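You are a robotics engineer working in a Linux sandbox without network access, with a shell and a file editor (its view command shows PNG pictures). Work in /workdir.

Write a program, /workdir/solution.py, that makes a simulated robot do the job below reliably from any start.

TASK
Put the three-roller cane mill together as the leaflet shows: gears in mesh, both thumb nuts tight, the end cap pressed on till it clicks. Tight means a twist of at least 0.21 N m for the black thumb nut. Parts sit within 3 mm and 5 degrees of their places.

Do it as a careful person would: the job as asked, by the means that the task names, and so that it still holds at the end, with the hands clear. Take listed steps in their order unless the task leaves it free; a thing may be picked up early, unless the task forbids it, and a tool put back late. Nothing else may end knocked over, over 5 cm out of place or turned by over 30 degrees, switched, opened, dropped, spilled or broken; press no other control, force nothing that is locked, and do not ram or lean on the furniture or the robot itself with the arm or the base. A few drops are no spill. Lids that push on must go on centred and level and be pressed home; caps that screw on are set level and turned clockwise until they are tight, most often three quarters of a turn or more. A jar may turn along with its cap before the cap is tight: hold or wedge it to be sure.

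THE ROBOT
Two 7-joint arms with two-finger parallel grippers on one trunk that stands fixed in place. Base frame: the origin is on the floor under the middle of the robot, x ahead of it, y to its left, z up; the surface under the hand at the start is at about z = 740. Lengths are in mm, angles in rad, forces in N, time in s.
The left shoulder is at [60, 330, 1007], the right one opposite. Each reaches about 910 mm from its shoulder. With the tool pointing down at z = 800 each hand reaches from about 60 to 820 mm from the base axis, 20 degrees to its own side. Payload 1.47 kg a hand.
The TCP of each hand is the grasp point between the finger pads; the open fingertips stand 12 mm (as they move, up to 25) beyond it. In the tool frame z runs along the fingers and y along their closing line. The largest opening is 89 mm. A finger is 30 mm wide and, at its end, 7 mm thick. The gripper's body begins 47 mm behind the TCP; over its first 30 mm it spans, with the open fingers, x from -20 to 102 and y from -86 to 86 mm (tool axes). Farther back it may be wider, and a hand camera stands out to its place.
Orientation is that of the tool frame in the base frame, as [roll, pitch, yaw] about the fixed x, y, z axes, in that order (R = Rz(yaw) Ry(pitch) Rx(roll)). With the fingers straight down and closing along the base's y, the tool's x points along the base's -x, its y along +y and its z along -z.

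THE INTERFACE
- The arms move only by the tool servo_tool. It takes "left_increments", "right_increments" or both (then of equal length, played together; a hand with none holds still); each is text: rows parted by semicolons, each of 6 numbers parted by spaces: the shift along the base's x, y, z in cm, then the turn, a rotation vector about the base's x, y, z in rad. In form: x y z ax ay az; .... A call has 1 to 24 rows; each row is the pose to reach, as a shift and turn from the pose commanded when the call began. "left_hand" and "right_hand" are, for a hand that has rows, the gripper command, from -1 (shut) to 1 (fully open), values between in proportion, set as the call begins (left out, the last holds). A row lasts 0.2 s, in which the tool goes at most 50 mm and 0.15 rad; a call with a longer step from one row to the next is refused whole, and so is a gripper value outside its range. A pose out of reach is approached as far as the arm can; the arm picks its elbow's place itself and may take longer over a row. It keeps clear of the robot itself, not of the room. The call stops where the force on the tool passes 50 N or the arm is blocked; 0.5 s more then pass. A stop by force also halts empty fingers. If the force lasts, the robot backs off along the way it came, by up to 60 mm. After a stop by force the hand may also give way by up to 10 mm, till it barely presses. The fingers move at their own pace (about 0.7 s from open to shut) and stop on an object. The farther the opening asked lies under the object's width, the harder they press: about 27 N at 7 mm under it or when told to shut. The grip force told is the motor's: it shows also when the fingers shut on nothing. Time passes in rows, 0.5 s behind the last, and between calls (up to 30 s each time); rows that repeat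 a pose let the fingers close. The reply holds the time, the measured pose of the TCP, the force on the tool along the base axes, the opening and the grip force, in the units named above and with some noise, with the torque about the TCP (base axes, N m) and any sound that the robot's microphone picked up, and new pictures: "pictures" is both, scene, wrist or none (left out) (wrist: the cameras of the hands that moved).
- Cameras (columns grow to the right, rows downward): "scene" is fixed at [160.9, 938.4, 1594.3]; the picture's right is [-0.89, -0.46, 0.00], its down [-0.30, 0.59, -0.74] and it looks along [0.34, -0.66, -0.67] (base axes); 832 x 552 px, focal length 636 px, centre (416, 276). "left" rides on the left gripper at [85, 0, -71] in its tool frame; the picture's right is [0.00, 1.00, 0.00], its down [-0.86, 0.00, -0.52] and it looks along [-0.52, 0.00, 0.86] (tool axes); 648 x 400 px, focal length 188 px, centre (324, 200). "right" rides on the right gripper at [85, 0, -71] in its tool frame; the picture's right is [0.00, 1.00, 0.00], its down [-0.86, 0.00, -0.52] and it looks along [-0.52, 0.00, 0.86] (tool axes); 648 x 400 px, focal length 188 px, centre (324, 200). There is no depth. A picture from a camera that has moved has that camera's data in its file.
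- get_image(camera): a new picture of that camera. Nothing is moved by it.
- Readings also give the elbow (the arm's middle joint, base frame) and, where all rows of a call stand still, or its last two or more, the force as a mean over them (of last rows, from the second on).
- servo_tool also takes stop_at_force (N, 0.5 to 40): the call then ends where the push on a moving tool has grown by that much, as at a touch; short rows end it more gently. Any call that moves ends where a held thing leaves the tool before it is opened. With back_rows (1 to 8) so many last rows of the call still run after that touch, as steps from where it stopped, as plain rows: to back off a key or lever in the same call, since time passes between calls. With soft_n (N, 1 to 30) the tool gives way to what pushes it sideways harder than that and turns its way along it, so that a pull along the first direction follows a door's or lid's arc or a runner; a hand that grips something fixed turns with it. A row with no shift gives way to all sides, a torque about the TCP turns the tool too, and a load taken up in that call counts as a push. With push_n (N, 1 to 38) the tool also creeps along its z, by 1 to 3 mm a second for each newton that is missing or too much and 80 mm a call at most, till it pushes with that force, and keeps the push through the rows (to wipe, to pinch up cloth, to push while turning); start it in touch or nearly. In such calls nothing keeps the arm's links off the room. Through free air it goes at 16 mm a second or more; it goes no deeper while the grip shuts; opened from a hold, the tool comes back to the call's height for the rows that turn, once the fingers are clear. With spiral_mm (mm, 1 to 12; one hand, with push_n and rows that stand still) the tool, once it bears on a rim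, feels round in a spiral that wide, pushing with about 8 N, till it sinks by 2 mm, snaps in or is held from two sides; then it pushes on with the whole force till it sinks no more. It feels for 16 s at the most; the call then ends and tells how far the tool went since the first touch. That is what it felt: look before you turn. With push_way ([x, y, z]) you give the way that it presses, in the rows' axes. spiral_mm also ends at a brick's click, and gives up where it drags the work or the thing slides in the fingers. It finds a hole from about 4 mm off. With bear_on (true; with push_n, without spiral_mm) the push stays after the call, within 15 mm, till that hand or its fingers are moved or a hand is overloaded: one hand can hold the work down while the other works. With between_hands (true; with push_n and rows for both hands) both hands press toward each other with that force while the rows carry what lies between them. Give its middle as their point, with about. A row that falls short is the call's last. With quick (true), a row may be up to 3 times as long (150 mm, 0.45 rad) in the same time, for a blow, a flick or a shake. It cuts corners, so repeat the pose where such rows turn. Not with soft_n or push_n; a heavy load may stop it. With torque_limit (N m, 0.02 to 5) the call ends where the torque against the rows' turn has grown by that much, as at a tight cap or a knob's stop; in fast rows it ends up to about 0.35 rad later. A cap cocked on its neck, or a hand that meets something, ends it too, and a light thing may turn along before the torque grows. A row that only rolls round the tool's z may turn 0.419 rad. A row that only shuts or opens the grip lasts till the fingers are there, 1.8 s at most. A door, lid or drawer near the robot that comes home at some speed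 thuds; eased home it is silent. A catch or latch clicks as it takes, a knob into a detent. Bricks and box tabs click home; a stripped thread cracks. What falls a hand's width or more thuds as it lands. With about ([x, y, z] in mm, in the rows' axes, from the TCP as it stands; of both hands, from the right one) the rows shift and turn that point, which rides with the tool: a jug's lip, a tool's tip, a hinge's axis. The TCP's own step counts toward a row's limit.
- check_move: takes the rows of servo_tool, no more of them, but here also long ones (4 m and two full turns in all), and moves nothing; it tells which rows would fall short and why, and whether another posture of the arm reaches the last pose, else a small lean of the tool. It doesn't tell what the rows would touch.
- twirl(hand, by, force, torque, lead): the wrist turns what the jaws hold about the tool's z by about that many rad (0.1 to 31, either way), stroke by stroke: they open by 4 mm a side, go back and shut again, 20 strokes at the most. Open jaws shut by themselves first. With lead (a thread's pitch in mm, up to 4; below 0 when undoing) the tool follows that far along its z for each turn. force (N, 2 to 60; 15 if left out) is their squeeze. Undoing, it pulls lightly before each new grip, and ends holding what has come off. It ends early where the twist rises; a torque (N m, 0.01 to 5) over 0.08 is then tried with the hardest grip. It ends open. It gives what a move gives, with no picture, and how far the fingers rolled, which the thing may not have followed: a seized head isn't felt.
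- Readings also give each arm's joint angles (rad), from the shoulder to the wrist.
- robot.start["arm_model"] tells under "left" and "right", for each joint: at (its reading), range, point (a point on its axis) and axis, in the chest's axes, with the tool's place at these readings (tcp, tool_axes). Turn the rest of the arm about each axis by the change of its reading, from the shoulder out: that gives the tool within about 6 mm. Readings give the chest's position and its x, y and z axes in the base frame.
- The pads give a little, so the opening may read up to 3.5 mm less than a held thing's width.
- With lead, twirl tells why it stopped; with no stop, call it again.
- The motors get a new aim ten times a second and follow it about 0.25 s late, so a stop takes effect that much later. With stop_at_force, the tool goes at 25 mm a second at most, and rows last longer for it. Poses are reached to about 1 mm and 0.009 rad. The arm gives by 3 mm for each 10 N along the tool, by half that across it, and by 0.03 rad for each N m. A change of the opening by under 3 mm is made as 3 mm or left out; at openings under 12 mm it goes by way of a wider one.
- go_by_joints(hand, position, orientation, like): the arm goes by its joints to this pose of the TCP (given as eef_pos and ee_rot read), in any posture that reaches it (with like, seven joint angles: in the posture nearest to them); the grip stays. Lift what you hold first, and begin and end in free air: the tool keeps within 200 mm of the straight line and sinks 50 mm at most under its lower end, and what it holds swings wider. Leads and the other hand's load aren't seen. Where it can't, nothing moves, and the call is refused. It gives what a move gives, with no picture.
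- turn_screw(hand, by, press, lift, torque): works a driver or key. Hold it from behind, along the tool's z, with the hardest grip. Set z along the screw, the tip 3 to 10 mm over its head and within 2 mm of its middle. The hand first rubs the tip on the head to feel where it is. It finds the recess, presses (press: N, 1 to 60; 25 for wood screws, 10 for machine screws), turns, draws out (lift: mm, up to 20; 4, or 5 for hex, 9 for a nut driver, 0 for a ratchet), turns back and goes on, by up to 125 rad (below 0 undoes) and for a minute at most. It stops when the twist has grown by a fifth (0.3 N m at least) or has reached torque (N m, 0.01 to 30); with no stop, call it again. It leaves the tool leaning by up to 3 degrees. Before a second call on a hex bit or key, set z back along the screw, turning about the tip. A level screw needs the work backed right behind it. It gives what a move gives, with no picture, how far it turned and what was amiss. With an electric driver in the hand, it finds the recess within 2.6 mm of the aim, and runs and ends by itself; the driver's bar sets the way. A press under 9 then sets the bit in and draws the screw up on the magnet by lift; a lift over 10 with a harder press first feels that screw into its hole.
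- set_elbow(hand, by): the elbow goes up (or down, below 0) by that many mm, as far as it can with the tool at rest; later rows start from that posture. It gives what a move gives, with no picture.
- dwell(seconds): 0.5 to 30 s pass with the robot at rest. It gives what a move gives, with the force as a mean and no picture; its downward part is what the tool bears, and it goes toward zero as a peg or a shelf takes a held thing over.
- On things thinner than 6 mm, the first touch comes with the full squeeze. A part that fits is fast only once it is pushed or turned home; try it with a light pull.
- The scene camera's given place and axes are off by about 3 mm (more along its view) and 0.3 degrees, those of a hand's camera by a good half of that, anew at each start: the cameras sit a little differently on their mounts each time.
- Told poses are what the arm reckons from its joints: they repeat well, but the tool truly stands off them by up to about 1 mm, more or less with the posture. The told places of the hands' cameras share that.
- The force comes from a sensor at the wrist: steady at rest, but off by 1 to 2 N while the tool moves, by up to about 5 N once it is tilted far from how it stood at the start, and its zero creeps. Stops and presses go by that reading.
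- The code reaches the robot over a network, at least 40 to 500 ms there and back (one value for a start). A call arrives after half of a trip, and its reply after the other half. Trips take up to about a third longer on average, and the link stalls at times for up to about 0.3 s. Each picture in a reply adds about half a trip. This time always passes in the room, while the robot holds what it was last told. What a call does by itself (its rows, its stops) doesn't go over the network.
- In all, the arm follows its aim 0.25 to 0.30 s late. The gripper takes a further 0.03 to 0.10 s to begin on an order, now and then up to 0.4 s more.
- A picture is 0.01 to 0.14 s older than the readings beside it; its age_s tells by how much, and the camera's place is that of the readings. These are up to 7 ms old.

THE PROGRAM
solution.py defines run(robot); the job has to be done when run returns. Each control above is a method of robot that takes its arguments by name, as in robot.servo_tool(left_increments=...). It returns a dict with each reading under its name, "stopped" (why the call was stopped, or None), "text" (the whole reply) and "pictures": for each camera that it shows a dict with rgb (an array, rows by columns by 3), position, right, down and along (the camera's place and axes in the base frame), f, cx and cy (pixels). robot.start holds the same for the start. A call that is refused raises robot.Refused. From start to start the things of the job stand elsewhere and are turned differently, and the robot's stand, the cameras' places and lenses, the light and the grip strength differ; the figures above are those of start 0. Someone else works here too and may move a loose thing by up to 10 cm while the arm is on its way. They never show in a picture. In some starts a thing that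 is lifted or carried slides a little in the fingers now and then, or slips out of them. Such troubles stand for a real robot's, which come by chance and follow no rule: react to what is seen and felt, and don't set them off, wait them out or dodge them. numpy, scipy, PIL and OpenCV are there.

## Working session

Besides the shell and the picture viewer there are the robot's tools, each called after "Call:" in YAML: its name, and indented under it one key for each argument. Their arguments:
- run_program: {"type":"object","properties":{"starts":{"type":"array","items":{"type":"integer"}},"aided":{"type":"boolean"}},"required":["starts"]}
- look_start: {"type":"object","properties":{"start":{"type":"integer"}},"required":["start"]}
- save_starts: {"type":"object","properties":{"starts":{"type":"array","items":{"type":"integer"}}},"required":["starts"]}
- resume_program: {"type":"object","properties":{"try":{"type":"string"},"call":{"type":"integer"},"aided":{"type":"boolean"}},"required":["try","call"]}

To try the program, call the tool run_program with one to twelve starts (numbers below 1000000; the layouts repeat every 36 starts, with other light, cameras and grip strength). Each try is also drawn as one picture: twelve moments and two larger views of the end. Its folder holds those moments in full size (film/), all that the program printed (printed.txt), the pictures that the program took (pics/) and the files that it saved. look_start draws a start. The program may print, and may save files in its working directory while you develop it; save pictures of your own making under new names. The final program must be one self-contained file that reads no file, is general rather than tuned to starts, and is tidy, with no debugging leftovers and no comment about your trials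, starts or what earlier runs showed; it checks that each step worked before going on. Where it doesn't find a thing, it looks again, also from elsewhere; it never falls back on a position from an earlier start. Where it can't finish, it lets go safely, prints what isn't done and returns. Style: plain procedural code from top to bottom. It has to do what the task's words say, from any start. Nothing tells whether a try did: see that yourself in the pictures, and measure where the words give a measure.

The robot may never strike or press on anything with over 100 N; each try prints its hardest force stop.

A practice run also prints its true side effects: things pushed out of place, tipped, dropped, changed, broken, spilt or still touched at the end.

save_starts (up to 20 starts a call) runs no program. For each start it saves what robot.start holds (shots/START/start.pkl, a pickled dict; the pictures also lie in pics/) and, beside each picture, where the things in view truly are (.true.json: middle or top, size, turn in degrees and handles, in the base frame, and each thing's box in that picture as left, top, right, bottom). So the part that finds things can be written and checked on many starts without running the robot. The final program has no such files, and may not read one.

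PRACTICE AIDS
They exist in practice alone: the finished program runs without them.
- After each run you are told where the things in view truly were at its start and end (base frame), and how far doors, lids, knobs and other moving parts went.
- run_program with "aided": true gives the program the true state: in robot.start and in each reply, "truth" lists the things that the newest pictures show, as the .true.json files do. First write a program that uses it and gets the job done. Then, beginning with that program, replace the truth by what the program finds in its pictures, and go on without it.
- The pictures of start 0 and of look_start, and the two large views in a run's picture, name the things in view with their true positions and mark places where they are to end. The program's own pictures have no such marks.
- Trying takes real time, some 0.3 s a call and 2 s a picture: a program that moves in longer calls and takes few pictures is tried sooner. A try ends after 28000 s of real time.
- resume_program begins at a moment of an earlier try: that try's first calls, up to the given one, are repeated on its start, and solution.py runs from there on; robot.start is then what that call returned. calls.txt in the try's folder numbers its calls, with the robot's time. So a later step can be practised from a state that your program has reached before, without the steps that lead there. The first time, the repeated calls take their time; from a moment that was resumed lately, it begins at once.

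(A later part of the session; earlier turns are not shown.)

```bash
cd /workdir; ls; wc -l src/*.py; ls -d */ | head -50
```

```text
build.sh
chaos_data.py
dev.py
gfit.py
lg
lib0.py
lib1.py
lr
mont.py
pics
py
resume.py
runs
shots
smoke.py
solution.py
src
start0
sub.py
t.py
tchaos.py
tfind.py
theld.py
tplan.py
v
vt.py
   20 src/00_head.py
   38 src/05_dev.py
  162 src/10_geom.py
  101 src/15_shapes.py
  136 src/20_vision.py
   67 src/30_hand.py
  252 src/40_find.py
  244 src/50_move.py
  278 src/60_plan.py
  174 src/70_look.py
  420 src/80_job.py
 1892 total
pics/
runs/
shots/
src/
start0/
v/
```

```bash
cd /workdir; cat lg; cat lr; cat build.sh; cat py
```

```text
#!/bin/bash
# lg RUN [pattern] [width]
grep -E "${2:-.}" runs/$1/log.txt | sed 's/stopped in row \([0-9]*\)[^:]*: the force on the tool changed[^|]*/TOUCH\1/; s/stopped in row \([0-9]*\)[^:]*: the force on the tool passed[^|]*/FORCE\1/; s/stopped in row \([0-9]*\)[^:]*: /STOP\1 /; s/ q \[[^]]*\]//; s/  follow left/L/; s/  follow right/R/; s/, /,/g' | cut -c1-${3:-200}
#!/bin/bash
# lr RUN from to [width] [exclude]: log lines of calls from..to
./lg $1 . ${4:-200} | awk -v a=$2 -v b=$3 '{n=substr($2,2)+0; if (n>=a && n<=b) print}' | grep -vE "${5:-^$}"
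#!/bin/bash
# build.sh          -> dev solution.py ; build.sh final -> solution.py without dev lines
cd /workdir
if [ "$1" = final ]; then cat $(ls src/*.py | grep -v dev) | grep -v '#DEV$' > solution.py
else cat src/*.py $2 > solution.py; fi
python -c "import ast;ast.parse(open('solution.py').read())" && wc -l solution.py
#!/bin/bash
cd /workdir; PYTHONPATH=.:$PYTHONPATH python "$@"
```

```bash
cd /workdir; cat src/00_head.py src/05_dev.py src/10_geom.py src/15_shapes.py src/20_vision.py
```

```text
"""Puts the three-roller cane mill together as its leaflet shows.

The parts are found by fitting their shapes to the wrist cameras' pictures. Each is then picked up,
measured in the fingers, set into its seat by feel and looked at again. Lengths are in mm.
"""
import cv2
import numpy as np
from numpy.linalg import inv, norm
from scipy.spatial.transform import Rotation

HANDS = ('left', 'right')
TABLE = 740.0
FULL_OPENING = 88.8
TIGHT = 0.3   # N m, to which the thumb nuts are turned
PATIENCE = 16  # how many tries in a row may leave no further part fitted
UP = np.array([0.0, 0.0, 1.0])

NOW = {}      # the robot and its latest reading
ARMS = {}     # per hand: its model, its camera's mount and what it holds
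THINGS = []   # what is known to be on the table: kind, pose, and for a fitted part its seat on the bed


import time as _time
NOW['calls'] = 0
_LOG = []
def _fmt(a):
    if isinstance(a, np.ndarray):
        if a.shape == (4, 4):
            return '<%.1f %.1f %.1f|%.1f %.1f %.1f>' % (*a[:3, 3], *np.degrees(Rotation.from_matrix(a[:3, :3] @ rot((1e-5, 2e-5, 0))).as_euler('xyz')))
        return str(np.round(a, 2).tolist())
    if isinstance(a, (float, np.floating)): return '%.2f' % a
    return str(a).replace('np.float64', '').replace('np.float32', '')
def note(*a):
    line = '%6.1f #%d ' % (NOW.get('reading', {}).get('clock', 0), NOW.get('calls', 0)) + ' '.join(_fmt(x) for x in a)
    if 'robot' in NOW:
        with open('log.txt', 'a') as f: f.write(line + '\n')
    _LOG.append(line)

import pickle as _pickle, re as _re
def extra_text():
    t = NOW['reading']['text']
    return ' | '.join(l for l in t.split('\n') if l and not _re.match(r'(clock|left|right|chest|stopped)', l))[:400]
def dev_view(view, hand):
    with open('views.pkl', 'ab') as f:
        _pickle.dump(dict(name=view['name'], hand=hand, opening=gap(hand), held=ARMS[hand]['held'], things=THINGS, truth=NOW.get('truth'),
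                          mount=ARMS[hand]['mount'], tool=view.get('tool')), f)
def dev_draw(tag, view, items, zoom=3, pad=25):
    P = np.vstack([project(view, outline(s, p, view)[0]) for s, p in items] + [np.zeros((0, 2))])
    if not len(P): return
    lo = np.maximum(P.min(0) - pad, 0).astype(int); hi = np.minimum(P.max(0) + pad, view['size']).astype(int)
    im = (255 * (np.clip(view['image'][lo[1]:hi[1], lo[0]:hi[0]], 0, 255) / 255) ** .75).astype(np.uint8)
    z = min(zoom, 740 / im.shape[1], 500 / im.shape[0]); im = cv2.resize(im, None, fx=z, fy=z, interpolation=cv2.INTER_CUBIC)
    for p in P:
        q = np.maximum(np.round((p - lo + .5) * z - .5).astype(int), 0); im[q[1]:q[1] + 1 + (z > 2.5), q[0]:q[0] + 1 + (z > 2.5)] = (0, 255, 255)
    cv2.putText(im, view['name'][:3] + ' ' + tag, (2, 12), 0, .45, (255, 255, 255))
    cv2.imwrite('fit_%s_%s.jpg' % (view['name'], tag.replace(' ', '_')), im[..., ::-1], [1, 92])
def dev_state():
    with open('state_%03d.pkl' % NOW['calls'], 'wb') as f: _pickle.dump((THINGS, ARMS, NOW['calls'], NOW['reading'] | {'pictures': {}}, {k: v for k, v in NOW.items() if k not in ('robot', 'reading', 'calls', 'upto')}), f)


# ---------------------------------------------------------------- frames

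def rot(vector):
    return cv2.Rodrigues(np.array(vector, float))[0]


def rot_vector(matrix):
    return Rotation.from_matrix(matrix).as_rotvec()


def frame(place=(0, 0, 0), turn=(0, 0, 0)):
    """A 4x4 pose from a place and a rotation vector or matrix."""
    pose = np.eye(4)
    pose[:3, :3] = turn if np.ndim(turn) == 2 else rot(turn)
    pose[:3, 3] = place
    return pose


def upright(x, y, z, yaw=0.0):
    return frame((x, y, z), (0, 0, yaw))


def apply(pose, points):
    return np.asarray(points, float) @ pose[:3, :3].T + pose[:3, 3]


def shifted(pose, by):
    return frame(pose[:3, 3] + by, pose[:3, :3])


def turned(pose, vector, about):
    """The pose turned by a rotation vector about a point."""
    return frame(about) @ frame(turn=vector) @ frame(-np.asarray(about, float)) @ pose


def yaw_of(pose):
    return np.arctan2(pose[1, 0], pose[0, 0])


def lean_of(pose):
    return np.arccos(np.clip(pose[2, 2], -1, 1))


def quarter_turns(pose):
    """How many quarter turns a part is from standing on its foot."""
    return round(lean_of(pose) / (np.pi / 2))


def wrap(angle, period=2 * np.pi):
    return (angle + period / 2) % period - period / 2


def heading(angle):
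    return np.array([np.cos(angle), np.sin(angle), 0.0])


# ---------------------------------------------------------------- solids

def cylinder(radius, z0, z1, stuff=None, x=0.0, edged=True):
    return dict(round=True, stuff=stuff, edged=edged, mid=np.array([x, 0, (z0 + z1) / 2]),
                half=np.array([radius, radius, (z1 - z0) / 2]))


def box(x0, x1, y0, y1, z0, z1, stuff=None, edged=True):
    low, high = np.array([x0, y0, z0], float), np.array([x1, y1, z1], float)
    return dict(round=False, stuff=stuff, edged=edged, mid=(low + high) / 2, half=np.abs(high - low) / 2)


def ring(radius, z, x=0.0, y=0.0):
    a = np.linspace(0, 2 * np.pi, 37)
    return np.c_[x + radius * np.cos(a), y + radius * np.sin(a), np.full(37, z)]


def oblong(half_x, half_y, z, x=0.0, y=0.0):
    corners = np.array([[1, 1], [-1, 1], [-1, -1], [1, -1], [1, 1]]) * [half_x, half_y]
    return np.c_[corners + [x, y], np.full(5, z)]


def solid_lines(solid, eye):
    """The lines along which a solid shows edges to an eye."""
    (x, y, z), (a, b, c) = solid['mid'], solid['half']
    if solid['round']:
        lines = [ring(a, z - c, x, y), ring(a, z + c, x, y)]
        spread = np.arccos(min(1.0, a / max(np.hypot(eye[0] - x, eye[1] - y), 1e-6)))
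        toward = np.arctan2(eye[1] - y, eye[0] - x)
        feet = [[x, y, z - c] + a * heading(toward + s * spread) for s in (-1, 1) if spread]
    else:
        lines = [oblong(a, b, z - c, x, y), oblong(a, b, z + c, x, y)]
        feet = lines[0][:4]
    return lines + [np.array([foot, foot + [0, 0, 2 * c]]) for foot in feet]


def along_lines(lines, spacing):
    """Evenly spread points on polylines, and the lines' directions there."""
    points, ways = [], []
    for line in lines:
        steps = np.diff(line, axis=0)
        lengths = norm(steps, axis=1)
        ends = np.cumsum(lengths)
        count = max(1, int(round(ends[-1] / spacing)))
        at = (np.arange(count) + 0.5) * ends[-1] / count
        k = np.searchsorted(ends, at)
        ways.append(steps[k] / lengths[k, None])
        points.append(line[k + 1] - ways[-1] * (ends[k] - at)[:, None])
    return np.vstack(points), np.vstack(ways)


def entry(solid, eye, rays, grow=0.0):
    """The t at which each line eye + t * ray enters the solid; inf where it misses."""
    start, half = eye - solid['mid'], solid['half'] + grow
    with np.errstate(all='ignore'):
        a, b = (-half - start) / rays, (half - start) / rays
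        near, far = np.maximum.reduce(list(np.minimum(a, b).T)), np.minimum.reduce(list(np.maximum(a, b).T))
        if solid['round']:
            aa, bb = (rays[:, :2] ** 2).sum(1), rays[:, :2] @ start[:2]
            root = np.sqrt(bb * bb - aa * (start[:2] @ start[:2] - half[0] ** 2))
            near, far = np.maximum(near, (-bb - root) / aa), np.minimum(far, (root - bb) / aa)
        return np.where((near < far) & (far > 0), near, np.inf)


def hidden(points, eye, bodies, grow):
    """Which points are hidden from the eye by bodies, each given as (shape, pose)."""
    result, rays = np.zeros(len(points), bool), points - eye
    squares = (rays * rays).sum(1)
    for shape, pose in bodies:
        middle = apply(pose, shape['middle']) - eye
        part = np.clip(rays @ middle / squares, 0, 1)
        near = np.flatnonzero(part * (part * squares - 2 * rays @ middle) + middle @ middle < (shape['radius'] + 3) ** 2)
        if len(near):
            start, turned_rays = (eye - pose[:3, 3]) @ pose[:3, :3], rays[near] @ pose[:3, :3]
            for solid in shape['solids']:
                result[near] |= entry(solid, start, turned_rays, grow) < 1
    return result


def distance(solids, pose, points):
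    """Signed distance from each point to the nearest of the solids."""
    local = apply(inv(pose), points)
    best = np.full(local.shape[:-1], np.inf)
    for solid in solids:
        d = np.abs(local - solid['mid'])
        if solid['round']:
            d = np.stack([np.hypot(d[..., 0], d[..., 1]), d[..., 2]], -1) - solid['half'][1:]
        else:
            d = d - solid['half']
        best = np.minimum(best, norm(np.maximum(d, 0), axis=-1) + np.minimum(d.max(-1), 0))
    return best


def cloud(solids, spacing):
    """Points all over the solids' surfaces."""
    points = []
    for solid in solids:
        half = solid['half']
        grid = np.stack(np.meshgrid(*[np.linspace(-h, h, int(2 * h / spacing) + 2) for h in half]), -1).reshape(-1, 3)
        grid = grid[(np.abs(grid) > half - 1e-6).any(1)]
        if solid['round']:
            grid[:, :2] *= (np.abs(grid[:, :2]).max(1) / (norm(grid[:, :2], axis=1) + 1e-9))[:, None]
        points.append(grid + solid['mid'])
    return np.vstack(points)


# ---------------------------------------------------------------- the parts

LYING, UPSIDE_DOWN = (0, np.pi / 2, 0), (0, np.pi, 0)


def resting(points, turn):
    """The pose in which points, so turned, rest on the ground."""
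    return frame(-UP * (points @ rot(turn).T)[:, 2].min(), turn)


def make_shape(solids, lines=(), bulk=(), turns=(), **facts):
    """A part on its foot: solids and edge lines as they are seen, and further bulk to keep clear of.

    It is looked for by the colour of its first solid, standing or in the rests that the turns give.
    period is the turn about z after which the part is the same again (0 if it is round).
    """
    points = cloud(list(solids) + list(bulk), 3.0)
    low, high = points.min(0), points.max(0)
    marks = [(s['stuff'], cloud([dict(s, half=s['half'] * 0.8)], s['half'].max() / 3)) for s in solids if s['stuff']]
    return dict(dict(period=0.0, shiny=False, ends=[np.eye(4)]), solids=solids, lines=list(lines), cloud=points, marks=marks,
                top=high[2], middle=(low + high) / 2, radius=norm(high - low) / 2, squat=bool(turns) and high[2] < 30,
                rests=[np.eye(4)] + [resting(points, turn) for turn in turns], **facts)


def roller_shape(stuff, square_top, *pin):
    return make_shape([cylinder(22.4, 14.5, 76, stuff), cylinder(8, 0, 14.5), cylinder(8, 76, 102),
                       cylinder(6.3, 102, square_top, 'steel', edged=False), *pin], turns=[LYING])


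def square_shape(top, *pin):
    """The square end of a roller's shaft."""
    return make_shape([box(-5.6, 5.6, -5.6, 5.6, 102, top - 1.3), *pin], [oblong(4.6, 4.6, top)], period=np.pi / 2)


def gear_shape():
    flank = np.array([[18.9, 5.1, 12], [19.6, 1.7, 12], [24, 1.3, 12], [26.2, 0.4, 12]])
    tooth = np.vstack([flank * [1, -1, 1], flank[::-1]])
    teeth = np.vstack([tooth[1:] @ rot(UP * k * np.pi / 6).T for k in range(12)])
    return make_shape([cylinder(19.5, 0, 12, 'yellow', edged=False), cylinder(26, 0, 11.5, edged=False)],
                      [teeth, oblong(6.9, 6.9, 12)], [cylinder(27.3, 0, 12)], period=np.pi / 2)


def leaflet_shape():
    """The leaflet leans on its prop, and is known by the red view from above in its corner."""
    sheet = make_shape([box(21, 70, -194, -57, -1, 0, 'red'), box(0, 300, -210.5, 210.5, -1, 0, 'steel')], period=2 * np.pi)
    return dict(sheet, rests=[frame((0, 0, 3), (0, -np.pi / 3, 0))])


SHAFTS, STUDS = (0, -48, 48), (-118, 118)
SHAPES = {
    'bed': make_shape([box(-140, 140, -50, 50, 0, 12, 'red')]
                      + [cylinder(15, 12, 26, 'yellow', x, edged=False) for x in SHAFTS]
                      + [cylinder(4, 18, 116, x=x) for x in STUDS],
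                      [ring(15, 26, x) for x in SHAFTS], [box(-86, 86, -43, 43, 12, 24)], period=np.pi),
    'plate': make_shape([box(-135, 135, -20, 20, 0, 14, 'red')],
                        [ring(12.2, 14, x) for x in SHAFTS] + [ring(4.6, 14, x) for x in STUDS], period=np.pi),
    'leaflet': leaflet_shape(),
    'rack': make_shape([box(-110, 110, -30, 30, 0, 18, 'wood')], [ring(8.3, 18, x) for x in (-80, 0, 80)], period=np.pi),
    'dark roller': roller_shape('dark', 131, cylinder(3.7, 131, 140, edged=False)),
    'pale roller': roller_shape('wood', 119),
    'block': make_shape([box(-22, 22, -20, 20, 0, 10, 'wood')], period=np.pi),
    'crank': make_shape([box(12, 112, -7.8, 7.8, 10.5, 17.5, 'black'), cylinder(14.9, 0, 17.9, 'black'),
                         cylinder(9, 18, 61.7, 'wood', 118, edged=False), cylinder(12, 32, 52, x=118, edged=False)],
                        [oblong(6.6, 6.6, 17.9), ring(9.05, 61.7, 118)], [box(112, 128, -8, 8, 10, 18)],
                        turns=[(0, 0.087, 0), (1.57, 0.02, -0.02), (-1.57, 0.02, 0.02)], period=2 * np.pi),
    'gear': gear_shape(),
    'bush': make_shape([cylinder(15.1, 13, 22, 'yellow'), cylinder(15.9, 13, 21), cylinder(11, 0, 13)],
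                       [ring(8.15, 22), ring(8.15, 0)], turns=[(0, 1.22, 0), LYING, UPSIDE_DOWN]),
    'nut': make_shape([cylinder(15.7, 4, 15, 'black'), cylinder(11, 0, 4, edged=False)],
                      [ring(4.15, 15), ring(4.15, 0), ring(10.9, 0)], turns=[LYING, UPSIDE_DOWN]),
    'cap': make_shape([cylinder(10.85, 0, 13.6, 'green')], [ring(4.3, 0)], [cylinder(7, 13, 16)], [LYING, UPSIDE_DOWN]),
    'pillar': make_shape([cylinder(11.3, z, z + 2, 'steel', edged=False) for z in (72, 0)] + [cylinder(11.9, 0.7, 73.3, 'steel')],
                         [ring(11.3, 74), ring(5.8, 74), ring(5.8, 0.5)], turns=[LYING], shiny=True,
                         ends=[np.eye(4), frame(UP * 74, UPSIDE_DOWN)]),
}
SQUARES = {'dark roller': square_shape(131, cylinder(3.8, 131, 140)), 'pale roller': square_shape(119)}
LEAST_LIKENESS = {'bed': 0.45, 'plate': 0.55, 'leaflet': 0.35, 'rack': 0.45, 'dark roller': 0.35, 'pale roller': 0.35,
                  'block': 0.3, 'crank': 0.38, 'gear': 0.26, 'bush': 0.43, 'nut': 0.43, 'cap': 0.43, 'pillar': 0.36}
COUNTS = {'pale roller': 2, 'gear': 3, 'bush': 3, 'nut': 2, 'pillar': 2}

# Mean and spread of each stuff's lightness, redness and yellowness, as logs against the table top's.
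COLOURS = {
    'table': ((-0.05, 0.0, 0.0), (0.3, 0.035, 0.04)),
    'red': ((-0.8, 0.62, -0.03), (0.5, 0.2, 0.12)),
    'yellow': ((-0.5, 0.17, 0.8), (0.55, 0.08, 0.27)),
    'wood': ((-0.15, 0.17, 0.22), (0.3, 0.07, 0.08)),
    'dark': ((-0.95, 0.13, 0.1), (0.3, 0.06, 0.1)),
    'black': ((-1.15, -0.06, -0.14), (0.35, 0.06, 0.08)),
    'steel': ((-0.15, -0.04, -0.13), (0.35, 0.04, 0.06)),
    'green': ((-0.6, -0.6, 0.25), (0.5, 0.25, 0.2)),
}
SUNLIGHT = 1.4  # how much lighter a stuff may be beside the glare of a sunbeam

# The leaflet's steps: each part's kind, and where along the bed it goes.
STEPS = [[('dark roller', 0), ('pale roller', -48), ('pale roller', 48)], [('pillar', x) for x in STUDS], [('plate', 0)],
         [('bush', x) for x in SHAFTS], [('nut', x) for x in STUDS], [('gear', x) for x in SHAFTS[::-1]],
         [('crank', 0)], [('cap', 0)]]
SEAT_HEIGHTS = {'dark roller': 16, 'pale roller': 16, 'pillar': 20, 'plate': 94, 'bush': 95, 'nut': 108,
                'gear': 117, 'crank': 129, 'cap': 148}


# ---------------------------------------------------------------- fitting shapes to pictures

def make_view(picture, pose):
    """A picture with the pose of its camera."""
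    image = cv2.GaussianBlur(np.asarray(picture['rgb'], np.float32), (0, 0), 0.6)
    return dict(image=image, size=np.array(image.shape[1::-1]), f=picture['f'], hand=[],
                centre=np.array([picture['cx'], picture['cy']]) - 0.5, pose=pose, back=inv(pose), eye=pose[:3, 3])


def project(view, points):
    local = apply(view['back'], points)
    return local[..., :2] / np.maximum(local[..., 2:], 1.0) * view['f'] + view['centre']


def in_picture(view, pixels, margin=4):
    return ((pixels > margin) & (pixels < view['size'] - 1 - margin)).all(-1)


def sample(image, pixels):
    """Values of an image at an array of pixel places."""
    flat = pixels.reshape(-1, 2).astype(np.float32)
    padded = np.zeros((len(flat) // 512 + 1, 512, 2), np.float32)
    padded.reshape(-1, 2)[:len(flat)] = flat
    values = cv2.remap(image, padded, None, cv2.INTER_LINEAR, borderMode=cv2.BORDER_REPLICATE)
    return values.reshape(-1, *image.shape[2:])[:len(flat)].reshape(pixels.shape[:-1] + image.shape[2:])


def edge_field(view):
    """Per pixel, how clear an edge is (0 to 1), as a vector at twice the edge normal's angle."""
    if 'edges' not in view:
        image = np.log(view['image'] + 25)
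        gx, gy = (cv2.Sobel(image, cv2.CV_32F, *d, scale=1 / 8) for d in ((1, 0), (0, 1)))
        field = np.dstack([(gx * gx - gy * gy).sum(2), (2 * gx * gy).sum(2)])
        power = norm(field, axis=2, keepdims=True) + 1e-9
        view['edges'] = (field / power * np.sqrt(power) / (np.sqrt(power) + 0.06)).astype(np.float32)
    return view['edges']


def outline(shape, pose, view, others=(), spacing=1.5):
    """The points of a shape's edges that the view should show, and the edges' directions."""
    eye = apply(inv(pose), view['eye'])
    lines = shape['lines'] + [line for solid in shape['solids'] if solid['edged']
                              for line in solid_lines(solid, eye)]
    points, ways = along_lines(lines, spacing * max(60.0, norm(eye - shape['middle'])) / view['f'])
    points, ways = apply(pose, points), ways @ pose[:3, :3].T
    keep = in_picture(view, project(view, points)) & (apply(view['back'], points)[:, 2] > 15)
    points, ways = points[keep], ways[keep]
    keep = ~hidden(points, view['eye'], [(shape, pose)], -0.25)
    points, ways = points[keep], ways[keep]
    keep = ~hidden(points, view['eye'], list(others) + view['hand'], 0.8)
    return points[keep], ways[keep]


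def normals(view, points, ways):
    step = project(view, points + 0.1 * ways) - project(view, points)
    return step[..., ::-1] * [1, -1] / (norm(step, axis=-1, keepdims=True) + 1e-9)


def edge_scores(shape, pose, views, poses, others=(), spacing=2.5):
    """How well the shape's edges, taken as seen at pose, lie on the pictures' edges at each of poses."""
    moves = np.array(poses) @ inv(pose)
    total, count = np.zeros(len(moves)), 0
    for view in views:
        points, ways = outline(shape, pose, view, others, spacing)
        count += len(points)
        for k in range(0, len(moves) if len(points) else 0, 400):
            turns = moves[k:k + 400, :3, :3].transpose(0, 2, 1)
            moved = points @ turns + moves[k:k + 400, None, :3, 3]
            n = normals(view, moved, ways @ turns)
            field = sample(edge_field(view), project(view, moved))
            agree = field[..., 0] * (n[..., 0] ** 2 - n[..., 1] ** 2) + field[..., 1] * 2 * n[..., 0] * n[..., 1]
            total[k:k + 400] += (agree * np.abs(agree) / (norm(field, axis=-1) + 1e-6)).sum(1)
    return total / max(count, 12)


def steps(reach, step):
    return np.arange(-int(reach / step + 1e-6), int(reach / step + 1e-6) + 1) * step


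def search(shape, pose, views, shifts, turns=((0, 0, 0),), others=(), about=None, spacing=2.5):
    """The best of all shifts and turns of a pose, by edge score."""
    about = apply(pose, shape['middle']) if about is None else about
    poses = np.repeat([turned(pose, turn, about) for turn in turns], len(shifts), axis=0)
    poses[:, :3, 3] += np.tile(shifts, (len(turns), 1))
    scores = edge_scores(shape, pose, views, poses, others, spacing)
    return poses[scores.argmax()], scores.max()


def shift_grid(xs, ys, zs=(0.0,), axes=np.eye(3)):
    return np.stack(np.meshgrid(xs, ys, zs), -1).reshape(-1, 3) @ axes.T


def edge_offsets(view, pixels, normal, reach):
    """How far along each normal the picture's edge lies, and a weight for that."""
    offsets = np.arange(-reach - 1, reach + 1.01, 0.5)
    profile = sample(view['image'], pixels[:, None] + offsets[:, None] * normal[:, None])
    slope = norm(profile[:, 2:] - profile[:, :-2], axis=2)
    peaks = (slope[:, 1:-1] >= slope[:, 2:]) & (slope[:, 1:-1] >= slope[:, :-2])
    best = np.argmax(peaks * slope[:, 1:-1] * np.exp(-0.5 * (offsets[2:-2] / reach) ** 2), 1) + 1
    before, top, after = (slope[np.arange(len(best)), best + k] for k in (-1, 0, 1))
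    found = offsets[best + 1] + 0.25 * (before - after) / np.minimum(before - 2 * top + after, -1e-6)
    contrast = top / (profile.mean((1, 2)) + 25)
    weight = np.clip((contrast - 0.04) / 0.12, 0, 1) * np.clip(1 - (found / (reach + 0.3)) ** 2, 0, 1) ** 2
    return np.clip(found, -reach, reach), weight * peaks.any(1)


def refine(shape, pose, views, spread, others=(), axes=np.eye(3), prior=None, reaches=(2.5, 2, 1.5, 1.5, 1, 1)):
    """Moves a pose till the shape's edges lie on the pictures' edges.

    spread tells how far it may be from the prior pose: shifts along and turns about the axes.
    Returns the pose and the share of the edges that were found.
    """
    prior = pose if prior is None else prior
    stiffness = 1 / (np.array(spread, float) + 1e-5) ** 2
    share = 0.0
    for reach in reaches:
        middle = apply(pose, shape['middle'])
        gap = np.r_[(apply(prior, shape['middle']) - middle) @ axes, rot_vector(prior[:3, :3] @ pose[:3, :3].T) @ axes]
        matrix, vector, weights = np.diag(stiffness), stiffness * gap, [np.zeros(1)]
        for view in views:
            points, ways = outline(shape, pose, view, others)
            if len(points) < 4:
                continue
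            pixels, normal = project(view, points), normals(view, points, ways)
            found, weight = edge_offsets(view, pixels, normal, reach)
            motions = [0.01 * a for a in axes.T] + [0.01 * np.cross(a, points - middle) / 100 for a in axes.T]
            rows = np.stack([((project(view, points + m) - pixels) * normal).sum(1) for m in motions], 1)
            rows *= [100, 100, 100, 1e4, 1e4, 1e4]
            matrix, vector = matrix + rows.T @ (rows * weight[:, None]), vector + rows.T @ (weight * found)
            weights.append(weight)
        step = np.linalg.solve(matrix, vector)
        pose = shifted(turned(pose, axes @ step[3:], middle), axes @ step[:3])
        share = np.concatenate(weights).mean()
    return pose, share
```

```bash
cd /workdir; cat src/30_hand.py src/40_find.py
```

```text
# ---------------------------------------------------------------- the hands

def finger_reach(opening):
    """How far the fingertips stand beyond the TCP; they swing on 55 mm links."""
    return 55 * np.sqrt(1 - ((opening / 2 - 8.93) / 55) ** 2) - 31.85


def hand_screen(opening):
    """The solids of a hand that hide things from its own camera, in the tool frame."""
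    tip, solids = finger_reach(opening), [box(-24, 24, -50, 50, -150, -47)]
    for s in (1, -1):
        y = s * opening / 2
        solids += [box(-14.5, 15, y, y + s * 7.6, tip - 38, tip),
                   box(-12, 12, y, y + s * 12, tip - 45, tip - 14),
                   box(-18, 18, y + s * 4, y + s * 33, tip - 90, tip - 34)]
    return dict(solids=solids, middle=np.array([0, 0, -50]), radius=120)


def finger_edges(opening):
    tip, lines = finger_reach(opening), []
    for s in (1, -1):
        y = s * (opening / 2 + 0.08)
        lines += [[[11, y, tip], [-11, y, tip]], [[-14.34, y, tip - 4], [-14.34, y, tip - 30]],
                  [[15, y + s, tip], [15, y + s * 5.5, tip]],
                  [[15, y + s * 7.55, tip - 4], [15, y + s * 7.55, tip - 13]]]
    return dict(solids=[], lines=[np.array(line) for line in lines], middle=np.zeros(3), radius=0)


def calibrate(hand, picture, reading):
    """Finds from the open fingers in its picture where a hand's camera sits, and notes whether they were plain to see."""
    axes = Rotation.from_matrix(np.c_[picture['right'], picture['down'], picture['along']]).as_matrix()
    told, shape = make_view(picture, frame(picture['position'], axes)), finger_edges(reading[hand + '_opening'])
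    pose, _ = search(shape, tool_pose(reading, hand), [told], shift_grid(steps(6, 0.75), steps(6, 0.75), steps(15, 1.5), axes))
    pose, share = refine(shape, pose, [told], [3, 3, 6, 0, 0, 0], axes=axes)
    ARMS[hand]['mount'] = inv(pose) @ told['pose']
    note('calibrate', hand, share, ARMS[hand]['mount'])  #DEV
    ARMS[hand]['calibrated'] = share > 0.55


def hand_view(hand, picture, reading):
    """A picture of a hand's camera, with what the hand and its load hide in it."""
    at, held = tool_pose(reading, hand), ARMS[hand]['held']
    load = [(SHAPES[held['kind']], at @ held['grip'])] if held else []
    return dict(make_view(picture, at @ ARMS[hand]['mount']), tool=at, hand=[(hand_screen(reading[hand + '_opening']), at)] + load)


def tool_pose(reading, hand):
    return frame(reading[hand + '_eef_pos'], Rotation.from_euler('xyz', reading[hand + '_ee_rot']).as_matrix())


def hand_cloud(opening):
    """Points all over a hand, in the tool frame."""
    tip, fingers, links = finger_reach(opening) + 1, [], []
    for s in (1, -1):
        y = s * opening / 2
        fingers += [box(-15, 15, y, y + s * 8, tip - 14, tip)]
        links += [box(-15, 15, y, y + s * 13, tip - 45, tip - 13), box(-18, 18, y, y + s * 42, tip - 70, tip - 33)]
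    body = [box(-24, 24, -66, 66, -77, -44), box(20, 85, -8, 8, -125, -75), box(65, 110, -18, 18, -115, -54)]
    wrist = [box(-40, 40, -66, 66, -150, -77), cylinder(52, -210, -150), cylinder(68, -320, -210)]
    return np.vstack([cloud(fingers, 4.5), cloud(links + body, 9), cloud(wrist, 16)])


def hand_turn(yaw, tilt=0.0):
    """The fingers point down, or by tilt toward yaw; the camera is on the side of yaw."""
    return rot(UP * yaw) @ rot((0, -tilt, 0)) @ np.diag([1.0, -1, -1])


# ---------------------------------------------------------------- finding things

PLAN_STEP = 3.0
PLAN = np.stack(np.meshgrid(np.arange(205, 960, PLAN_STEP), np.arange(-450, 900, PLAN_STEP), [TABLE], indexing='ij'), -1)[:, :, 0]


def bodies(*but):
    return [(SHAPES[t['kind']], t['pose']) for t in THINGS if not any(t is b for b in but)]


def loose():
    return [thing for thing in THINGS if thing['kind'] != 'bed' and 'seat' not in thing]


def fitted():
    return [thing for thing in THINGS if 'seat' in thing]


def the_bed():
    return next(thing for thing in THINGS if thing['kind'] == 'bed')


def open_seats(step):
    """Those parts of a step of the leaflet that are not fitted yet."""
    return [(kind, x) for kind, x in step if not any(t['kind'] == kind and abs(t['seat'][0, 3] - x) < 9 for t in fitted())]


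def next_step():
    return next((step for step in STEPS if open_seats(step)), None)


def forget(thing):
    THINGS[:] = [kept for kept in THINGS if kept is not thing]


def seen(view, points, others):
    """Which of the points the view shows."""
    result = in_picture(view, project(view, points)) & (apply(view['back'], points)[:, 2] > 15)
    result[result] = ~hidden(points[result], view['eye'], view['hand'] + others, 1.5)
    return result


def stuff_maps(view):
    """For each stuff, how likely it is at each pixel."""
    if 'stuffs' not in view:
        image = np.log(view['image'] + 6)
        spots = shift_grid(np.arange(300, 800, 12), np.arange(-300, 750, 12), [TABLE])
        spots = spots[seen(view, spots, bodies())]
        spots = spots[np.argsort(norm(spots - view['eye'], axis=1))[:1200]]
        r, g, b = np.moveaxis(image - np.median(sample(image, project(view, spots)), 0), 2, 0)
        colour, odds = np.dstack([(r + g + b) / 3, r - g, g - b]), {}
        glare = np.uint8((view['image'].mean(2) > 238) & (colour[..., 0] > 0.4))
        glare = cv2.morphologyEx(glare, cv2.MORPH_OPEN, np.ones((4, 4)))
        sunny = cv2.dilate(glare, np.ones((47, 47)))
        for stuff, (mean, spread) in COLOURS.items():
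            off = colour - np.float32(mean)
            off[..., 0] -= sunny * np.clip(off[..., 0], 0, SUNLIGHT)
            odds[stuff] = (1 + ((off / np.float32(spread)) ** 2).sum(2) / 6) ** -5
        odds['table'] += 5 * glare
        total = sum(odds.values()) + 1e-4
        view['stuffs'] = {stuff: odds[stuff] / total for stuff in odds}
    return view['stuffs']


def pixel_worth(view):
    """How much each pixel tells of what is new on the table: most from straight above, nothing where a known thing is."""
    if 'worth' not in view:
        pixels = np.stack(np.meshgrid(*[np.arange(1.5, n, 4) for n in view['size']]), -1)
        rays = np.dstack([(pixels - view['centre']) / view['f'], np.ones(pixels.shape[:2])]) @ view['pose'][:3, :3].T
        free = ~hidden(view['eye'] + 300 * rays.reshape(-1, 3), view['eye'], view['hand'], 3)
        worth = free.reshape(rays.shape[:2]) * np.maximum(0, -rays[..., 2] / norm(rays, axis=2)) ** 3
        view['worth'] = cv2.resize(worth.astype(np.float32), tuple(view['size']))
    worth = view['worth'].copy()
    for shape, pose in bodies():
        for solid in shape['solids']:
            corners = apply(pose, np.vstack(solid_lines(solid, np.zeros(3))[:2]))
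            if apply(view['back'], corners)[:, 2].min() > 5:
                cv2.fillConvexPoly(worth, cv2.convexHull(np.rint(project(view, corners)).astype(np.int32)), 0)
    return worth


def plan_of(views, stuff, height):
    """A plan of the table that tells where the views agree on a stuff at a height."""
    total, weights = 0.0, 0.02
    for view in views:
        worth = pixel_worth(view)
        lens = np.array([[view['f'], 0, view['centre'][0]], [0, view['f'], view['centre'][1]], [0, 0, 1]])
        cells = np.array([[0, PLAN_STEP, PLAN[0, 0, 0]], [PLAN_STEP, 0, PLAN[0, 0, 1]], [0, 0, TABLE + height], [0, 0, 1]])
        both = cv2.warpPerspective(np.dstack([stuff_maps(view)[stuff] * worth, worth]),
                                   lens @ view['back'][:3] @ cells, PLAN.shape[1::-1],
                                   flags=cv2.INTER_LINEAR | cv2.WARP_INVERSE_MAP)
        total, weights = total + both[..., 0], weights + both[..., 1]
    return total / weights


def height_map(*but):
    """How high things stand on the plan, in cells of half its step."""
    heights = np.zeros(2 * np.array(PLAN.shape[:2]), np.float32)
    for thing in THINGS:
        if not any(thing is other for other in but):
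            points = apply(thing['pose'], SHAPES[thing['kind']]['cloud'])
            np.maximum.at(heights, cells_of(points), points[:, 2] - TABLE)
    return cv2.morphologyEx(heights, cv2.MORPH_CLOSE, np.ones((3, 3), np.uint8))


def table_extent():
    """How far each cell of a height map lies inside the things' outline, and so surely over the table."""
    heights = height_map()
    hull = cv2.convexHull(np.argwhere(heights > 0)[:, ::-1].astype(np.int32))
    return depth_in(cv2.fillConvexPoly(np.zeros(heights.shape, np.uint8), hull, 1))


def depth_in(cells):
    return cv2.distanceTransform(np.uint8(cells), cv2.DIST_L2, 5) * PLAN_STEP / 2


def cells_of(points):
    return tuple(np.clip(np.rint((points[..., k] - PLAN[0, 0, k]) * (2 / PLAN_STEP)).astype(int), 0, 2 * PLAN.shape[k] - 1)
                 for k in (0, 1))


def bare_places(views):
    """The cells of the plan where nothing known stands, and that have the table's colour around them."""
    taken = height_map()[::2, ::2] > 0
    table = cv2.morphologyEx(np.uint8(taken | (plan_of(views, 'table', 0) > 0.4)), cv2.MORPH_OPEN, np.ones((5, 5)))
    return (cv2.morphologyEx(table, cv2.MORPH_CLOSE, np.ones((25, 25))) > 0) & ~taken


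def guesses(shape, rest, views):
    """Rough poses in which a shape, in one of its rests, covers patches of its own colour."""
    stuff = shape['marks'][0][0]
    patches = [apply(rest, cloud([solid], 4.0)) for solid in shape['solids'] if solid['stuff'] == stuff]
    centre = max(patches, key=len).mean(0) * [1, 1, 0]
    heights = {round(h / 4) * 4 for h in np.percentile(patches[0][:, 2], (35, 80))}
    free = bare_places(views) if shape['radius'] < 100 else height_map()[::2, ::2] == 0
    plan = np.mean([plan_of(views, stuff, height) for height in heights], 0) * free
    period = shape['period'] if rest[2, 2] > 0.9 else 2 * np.pi
    yaws = np.arange(0, period - 0.01, np.pi / 12) if period > 2 else [0.0]
    half = int(norm((np.vstack(patches) - centre)[:, :2], axis=1).max() / PLAN_STEP) + 7
    plan, fits = np.pad(plan, half, 'edge'), []
    for yaw in yaws:
        inside, hole = np.zeros((2, 2 * half + 1, 2 * half + 1), np.float32)
        for patch in patches:
            cells = ((patch - centre) @ rot(UP * yaw).T)[:, 1::-1] / PLAN_STEP + half
            cv2.fillConvexPoly(inside, cv2.convexHull(np.rint(cells).astype(np.int32)), 1)
        around = cv2.dilate(inside, np.ones((9, 9))) - inside
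        hole[half, half] = 0.4 * shape['shiny'] * rest[2, 2]
        pattern = inside / inside.sum() - (1.6 if stuff == 'black' else 0.5) * around / around.sum() - hole
        fits.append(cv2.matchTemplate(plan, pattern, cv2.TM_CCORR))
    fit = np.max(fits, 0) * free
    poses, first = [], fit.max()
    for _ in range(7 if half < 20 else 4):
        peak = np.unravel_index(fit.argmax(), fit.shape)
        if fit[peak] < max(0.06, 0.3 * first):
            break
        yaw = yaws[np.argmax([f[peak] for f in fits])]
        poses += [frame(PLAN[peak], UP * (yaw + flip)) @ frame(-centre) @ rest
                  for flip in ((0, np.pi) if period > 4 else (0,))]
        fit[norm(PLAN - PLAN[peak], axis=2) < max(25, half * PLAN_STEP * 0.6)] = 0
    return poses


def marks_of(shape, pose):
    """Points of a shape, by the stuff that they show. A shiny part shows its own only where it faces up."""
    marks = [(stuff, apply(pose, points)) for stuff, points in shape['marks']]
    points = np.vstack([points for _, points in marks])
    return [(marks[0][0], points[points[:, 2] > points[:, 2].max() - 6])] if shape['shiny'] else marks


def best_views(shape, pose, views, others, count):
    """Those of the views that show a shape best."""
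    marks = marks_of(shape, pose)[0][1]
    worth = np.array([seen(view, marks, others).mean() / norm(view['eye'] - marks.mean(0)) for view in views])
    return [views[k] for k in np.argsort(-worth)[:count] if worth[k] > 0.3 * worth.max()]


def colour_match(shape, pose, views, others):
    """How well the colours bear out a shape at a pose, from 0 to 1; None if it is out of sight."""
    chances = []
    for stuff, marks in marks_of(shape, pose):
        values = [sample(stuff_maps(view)[stuff], project(view, marks[seen(view, marks, others)])) for view in views]
        if sum(map(len, values)) > 0.3 * len(marks):
            chances.append(np.concatenate(values).mean())
    return chances[0] * (0.5 + 0.5 * np.mean(chances[1:] or [1])) if chances else None


def likeness(shape, pose, views, others):
    """How well colours and edges bear out a shape at a pose: about 0.5 if it is there, near 0 if not."""
    edges = edge_scores(shape, pose, views, [pose], others)[0]
    return np.sqrt((colour_match(shape, pose, views, others) or 0) * max(0, edges))


def settle(shape, pose, views, others, reach=9.0, swing=0.15):
    """Fits a thing that rests on the table, from a pose that is up to reach and swing off."""
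    free = shape['period'] > 0 or abs(pose[2, 2]) < 0.95
    about = apply(pose, max((marks for _, marks in shape['marks'] if _ == shape['marks'][0][0]), key=len).mean(0))
    step = min(norm(view['eye'] - about) for view in views) / 130
    length = norm(apply(pose, shape['cloud'][::7]) - about, axis=1).max()
    swing = np.pi / 4 if 0 < shape['period'] < 2 else swing
    turns = np.outer(steps(swing * free, 1.5 * step / length), UP)
    pose, _ = search(shape, pose, views, shift_grid(steps(reach, step), steps(reach, step)), turns, others, about)
    along = pose[:3, 0] if shape['period'] or not free else pose[:3, 2]
    tips = len(shape['rests']) > 1 and free
    spread = [5, 5, 1.5 if tips else 0.5, 0, 0.03 * tips, 0.1 * free]
    return refine(shape, pose, views, spread, others, rot(UP * np.arctan2(along[1], along[0])))[0]


def rests_about(shape, pose):
    """The poses in which a part may have come to rest with its middle where that of the pose is."""
    place = np.r_[apply(pose, shape['middle'])[:2], TABLE]
    return [frame(place, UP * yaw) @ shifted(rest, -apply(rest, shape['middle']) * [1, 1, 0])
            for rest in shape['rests'] for yaw in (np.arange(0, 6.2, np.pi / 6) if quarter_turns(rest) == 1 else [0])]


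def identify(shape, pose, views, others):
    """Fits a squat part, which may have come to rest in any way, near a pose."""
    fits = [settle(shape, rest, views, others, 9, 0.26) for rest in rests_about(shape, pose)]
    return max(fits, key=lambda fit: edge_scores(shape, fit, views, [fit], others)[0] + 0.03 * quarter_turns(fit))


def clashes(shape, pose, others):
    points = apply(pose, np.vstack([marks for _, marks in shape['marks']]))
    return any((distance(other['solids'], at, points) < -0.5).mean() > 0.08 for other, at in others)


def find(kind, views, hints=(), sure=1.0):
    """Adds to THINGS those of a kind that are missing there and that the views show so surely; hints are likely poses."""
    shape, others, found = SHAPES[kind], bodies(), []
    for pose in [*hints, *(pose for rest in shape['rests'][:1 if shape['squat'] else None] for pose in guesses(shape, rest, views))]:
        chosen = best_views(shape, pose, views, others, 3)
        if chosen and not clashes(shape, pose, others):
            pose = settle(shape, pose, chosen, others)
            if shape['squat'] and 0.2 < likeness(shape, pose, chosen, others) < LEAST_LIKENESS[kind] + 0.1:
                pose = identify(shape, pose, chosen, others)
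            found.append((likeness(shape, pose, chosen, others), pose))
    note('find', kind, [(round(s, 2), p[:3, 3].round().tolist(), quarter_turns(p)) for s, p in sorted(found, key=lambda f: -f[0])[:5]])  #DEV
    for score, pose in sorted(found, key=lambda f: -f[0] * 0.7 ** times_missed(kind, f[1])):
        if score > sure * LEAST_LIKENESS[kind] and lacking(kind) and not clashes(shape, pose, bodies()):
            THINGS.append(dict(kind=kind, pose=pose))
            THINGS[-1]['score'] = score  #DEV


def times_missed(kind, pose):
    """How often a close look has shown no such thing at that place."""
    return sum(gone['kind'] == kind and norm((gone['pose'] - pose)[:2, 3]) < 15 for gone in NOW['missed'])


def lacking(kind):
    known = THINGS + [arm['held'] for arm in ARMS.values() if arm.get('held')]
    return COUNTS.get(kind, 1) - sum(thing['kind'] == kind for thing in known)
```

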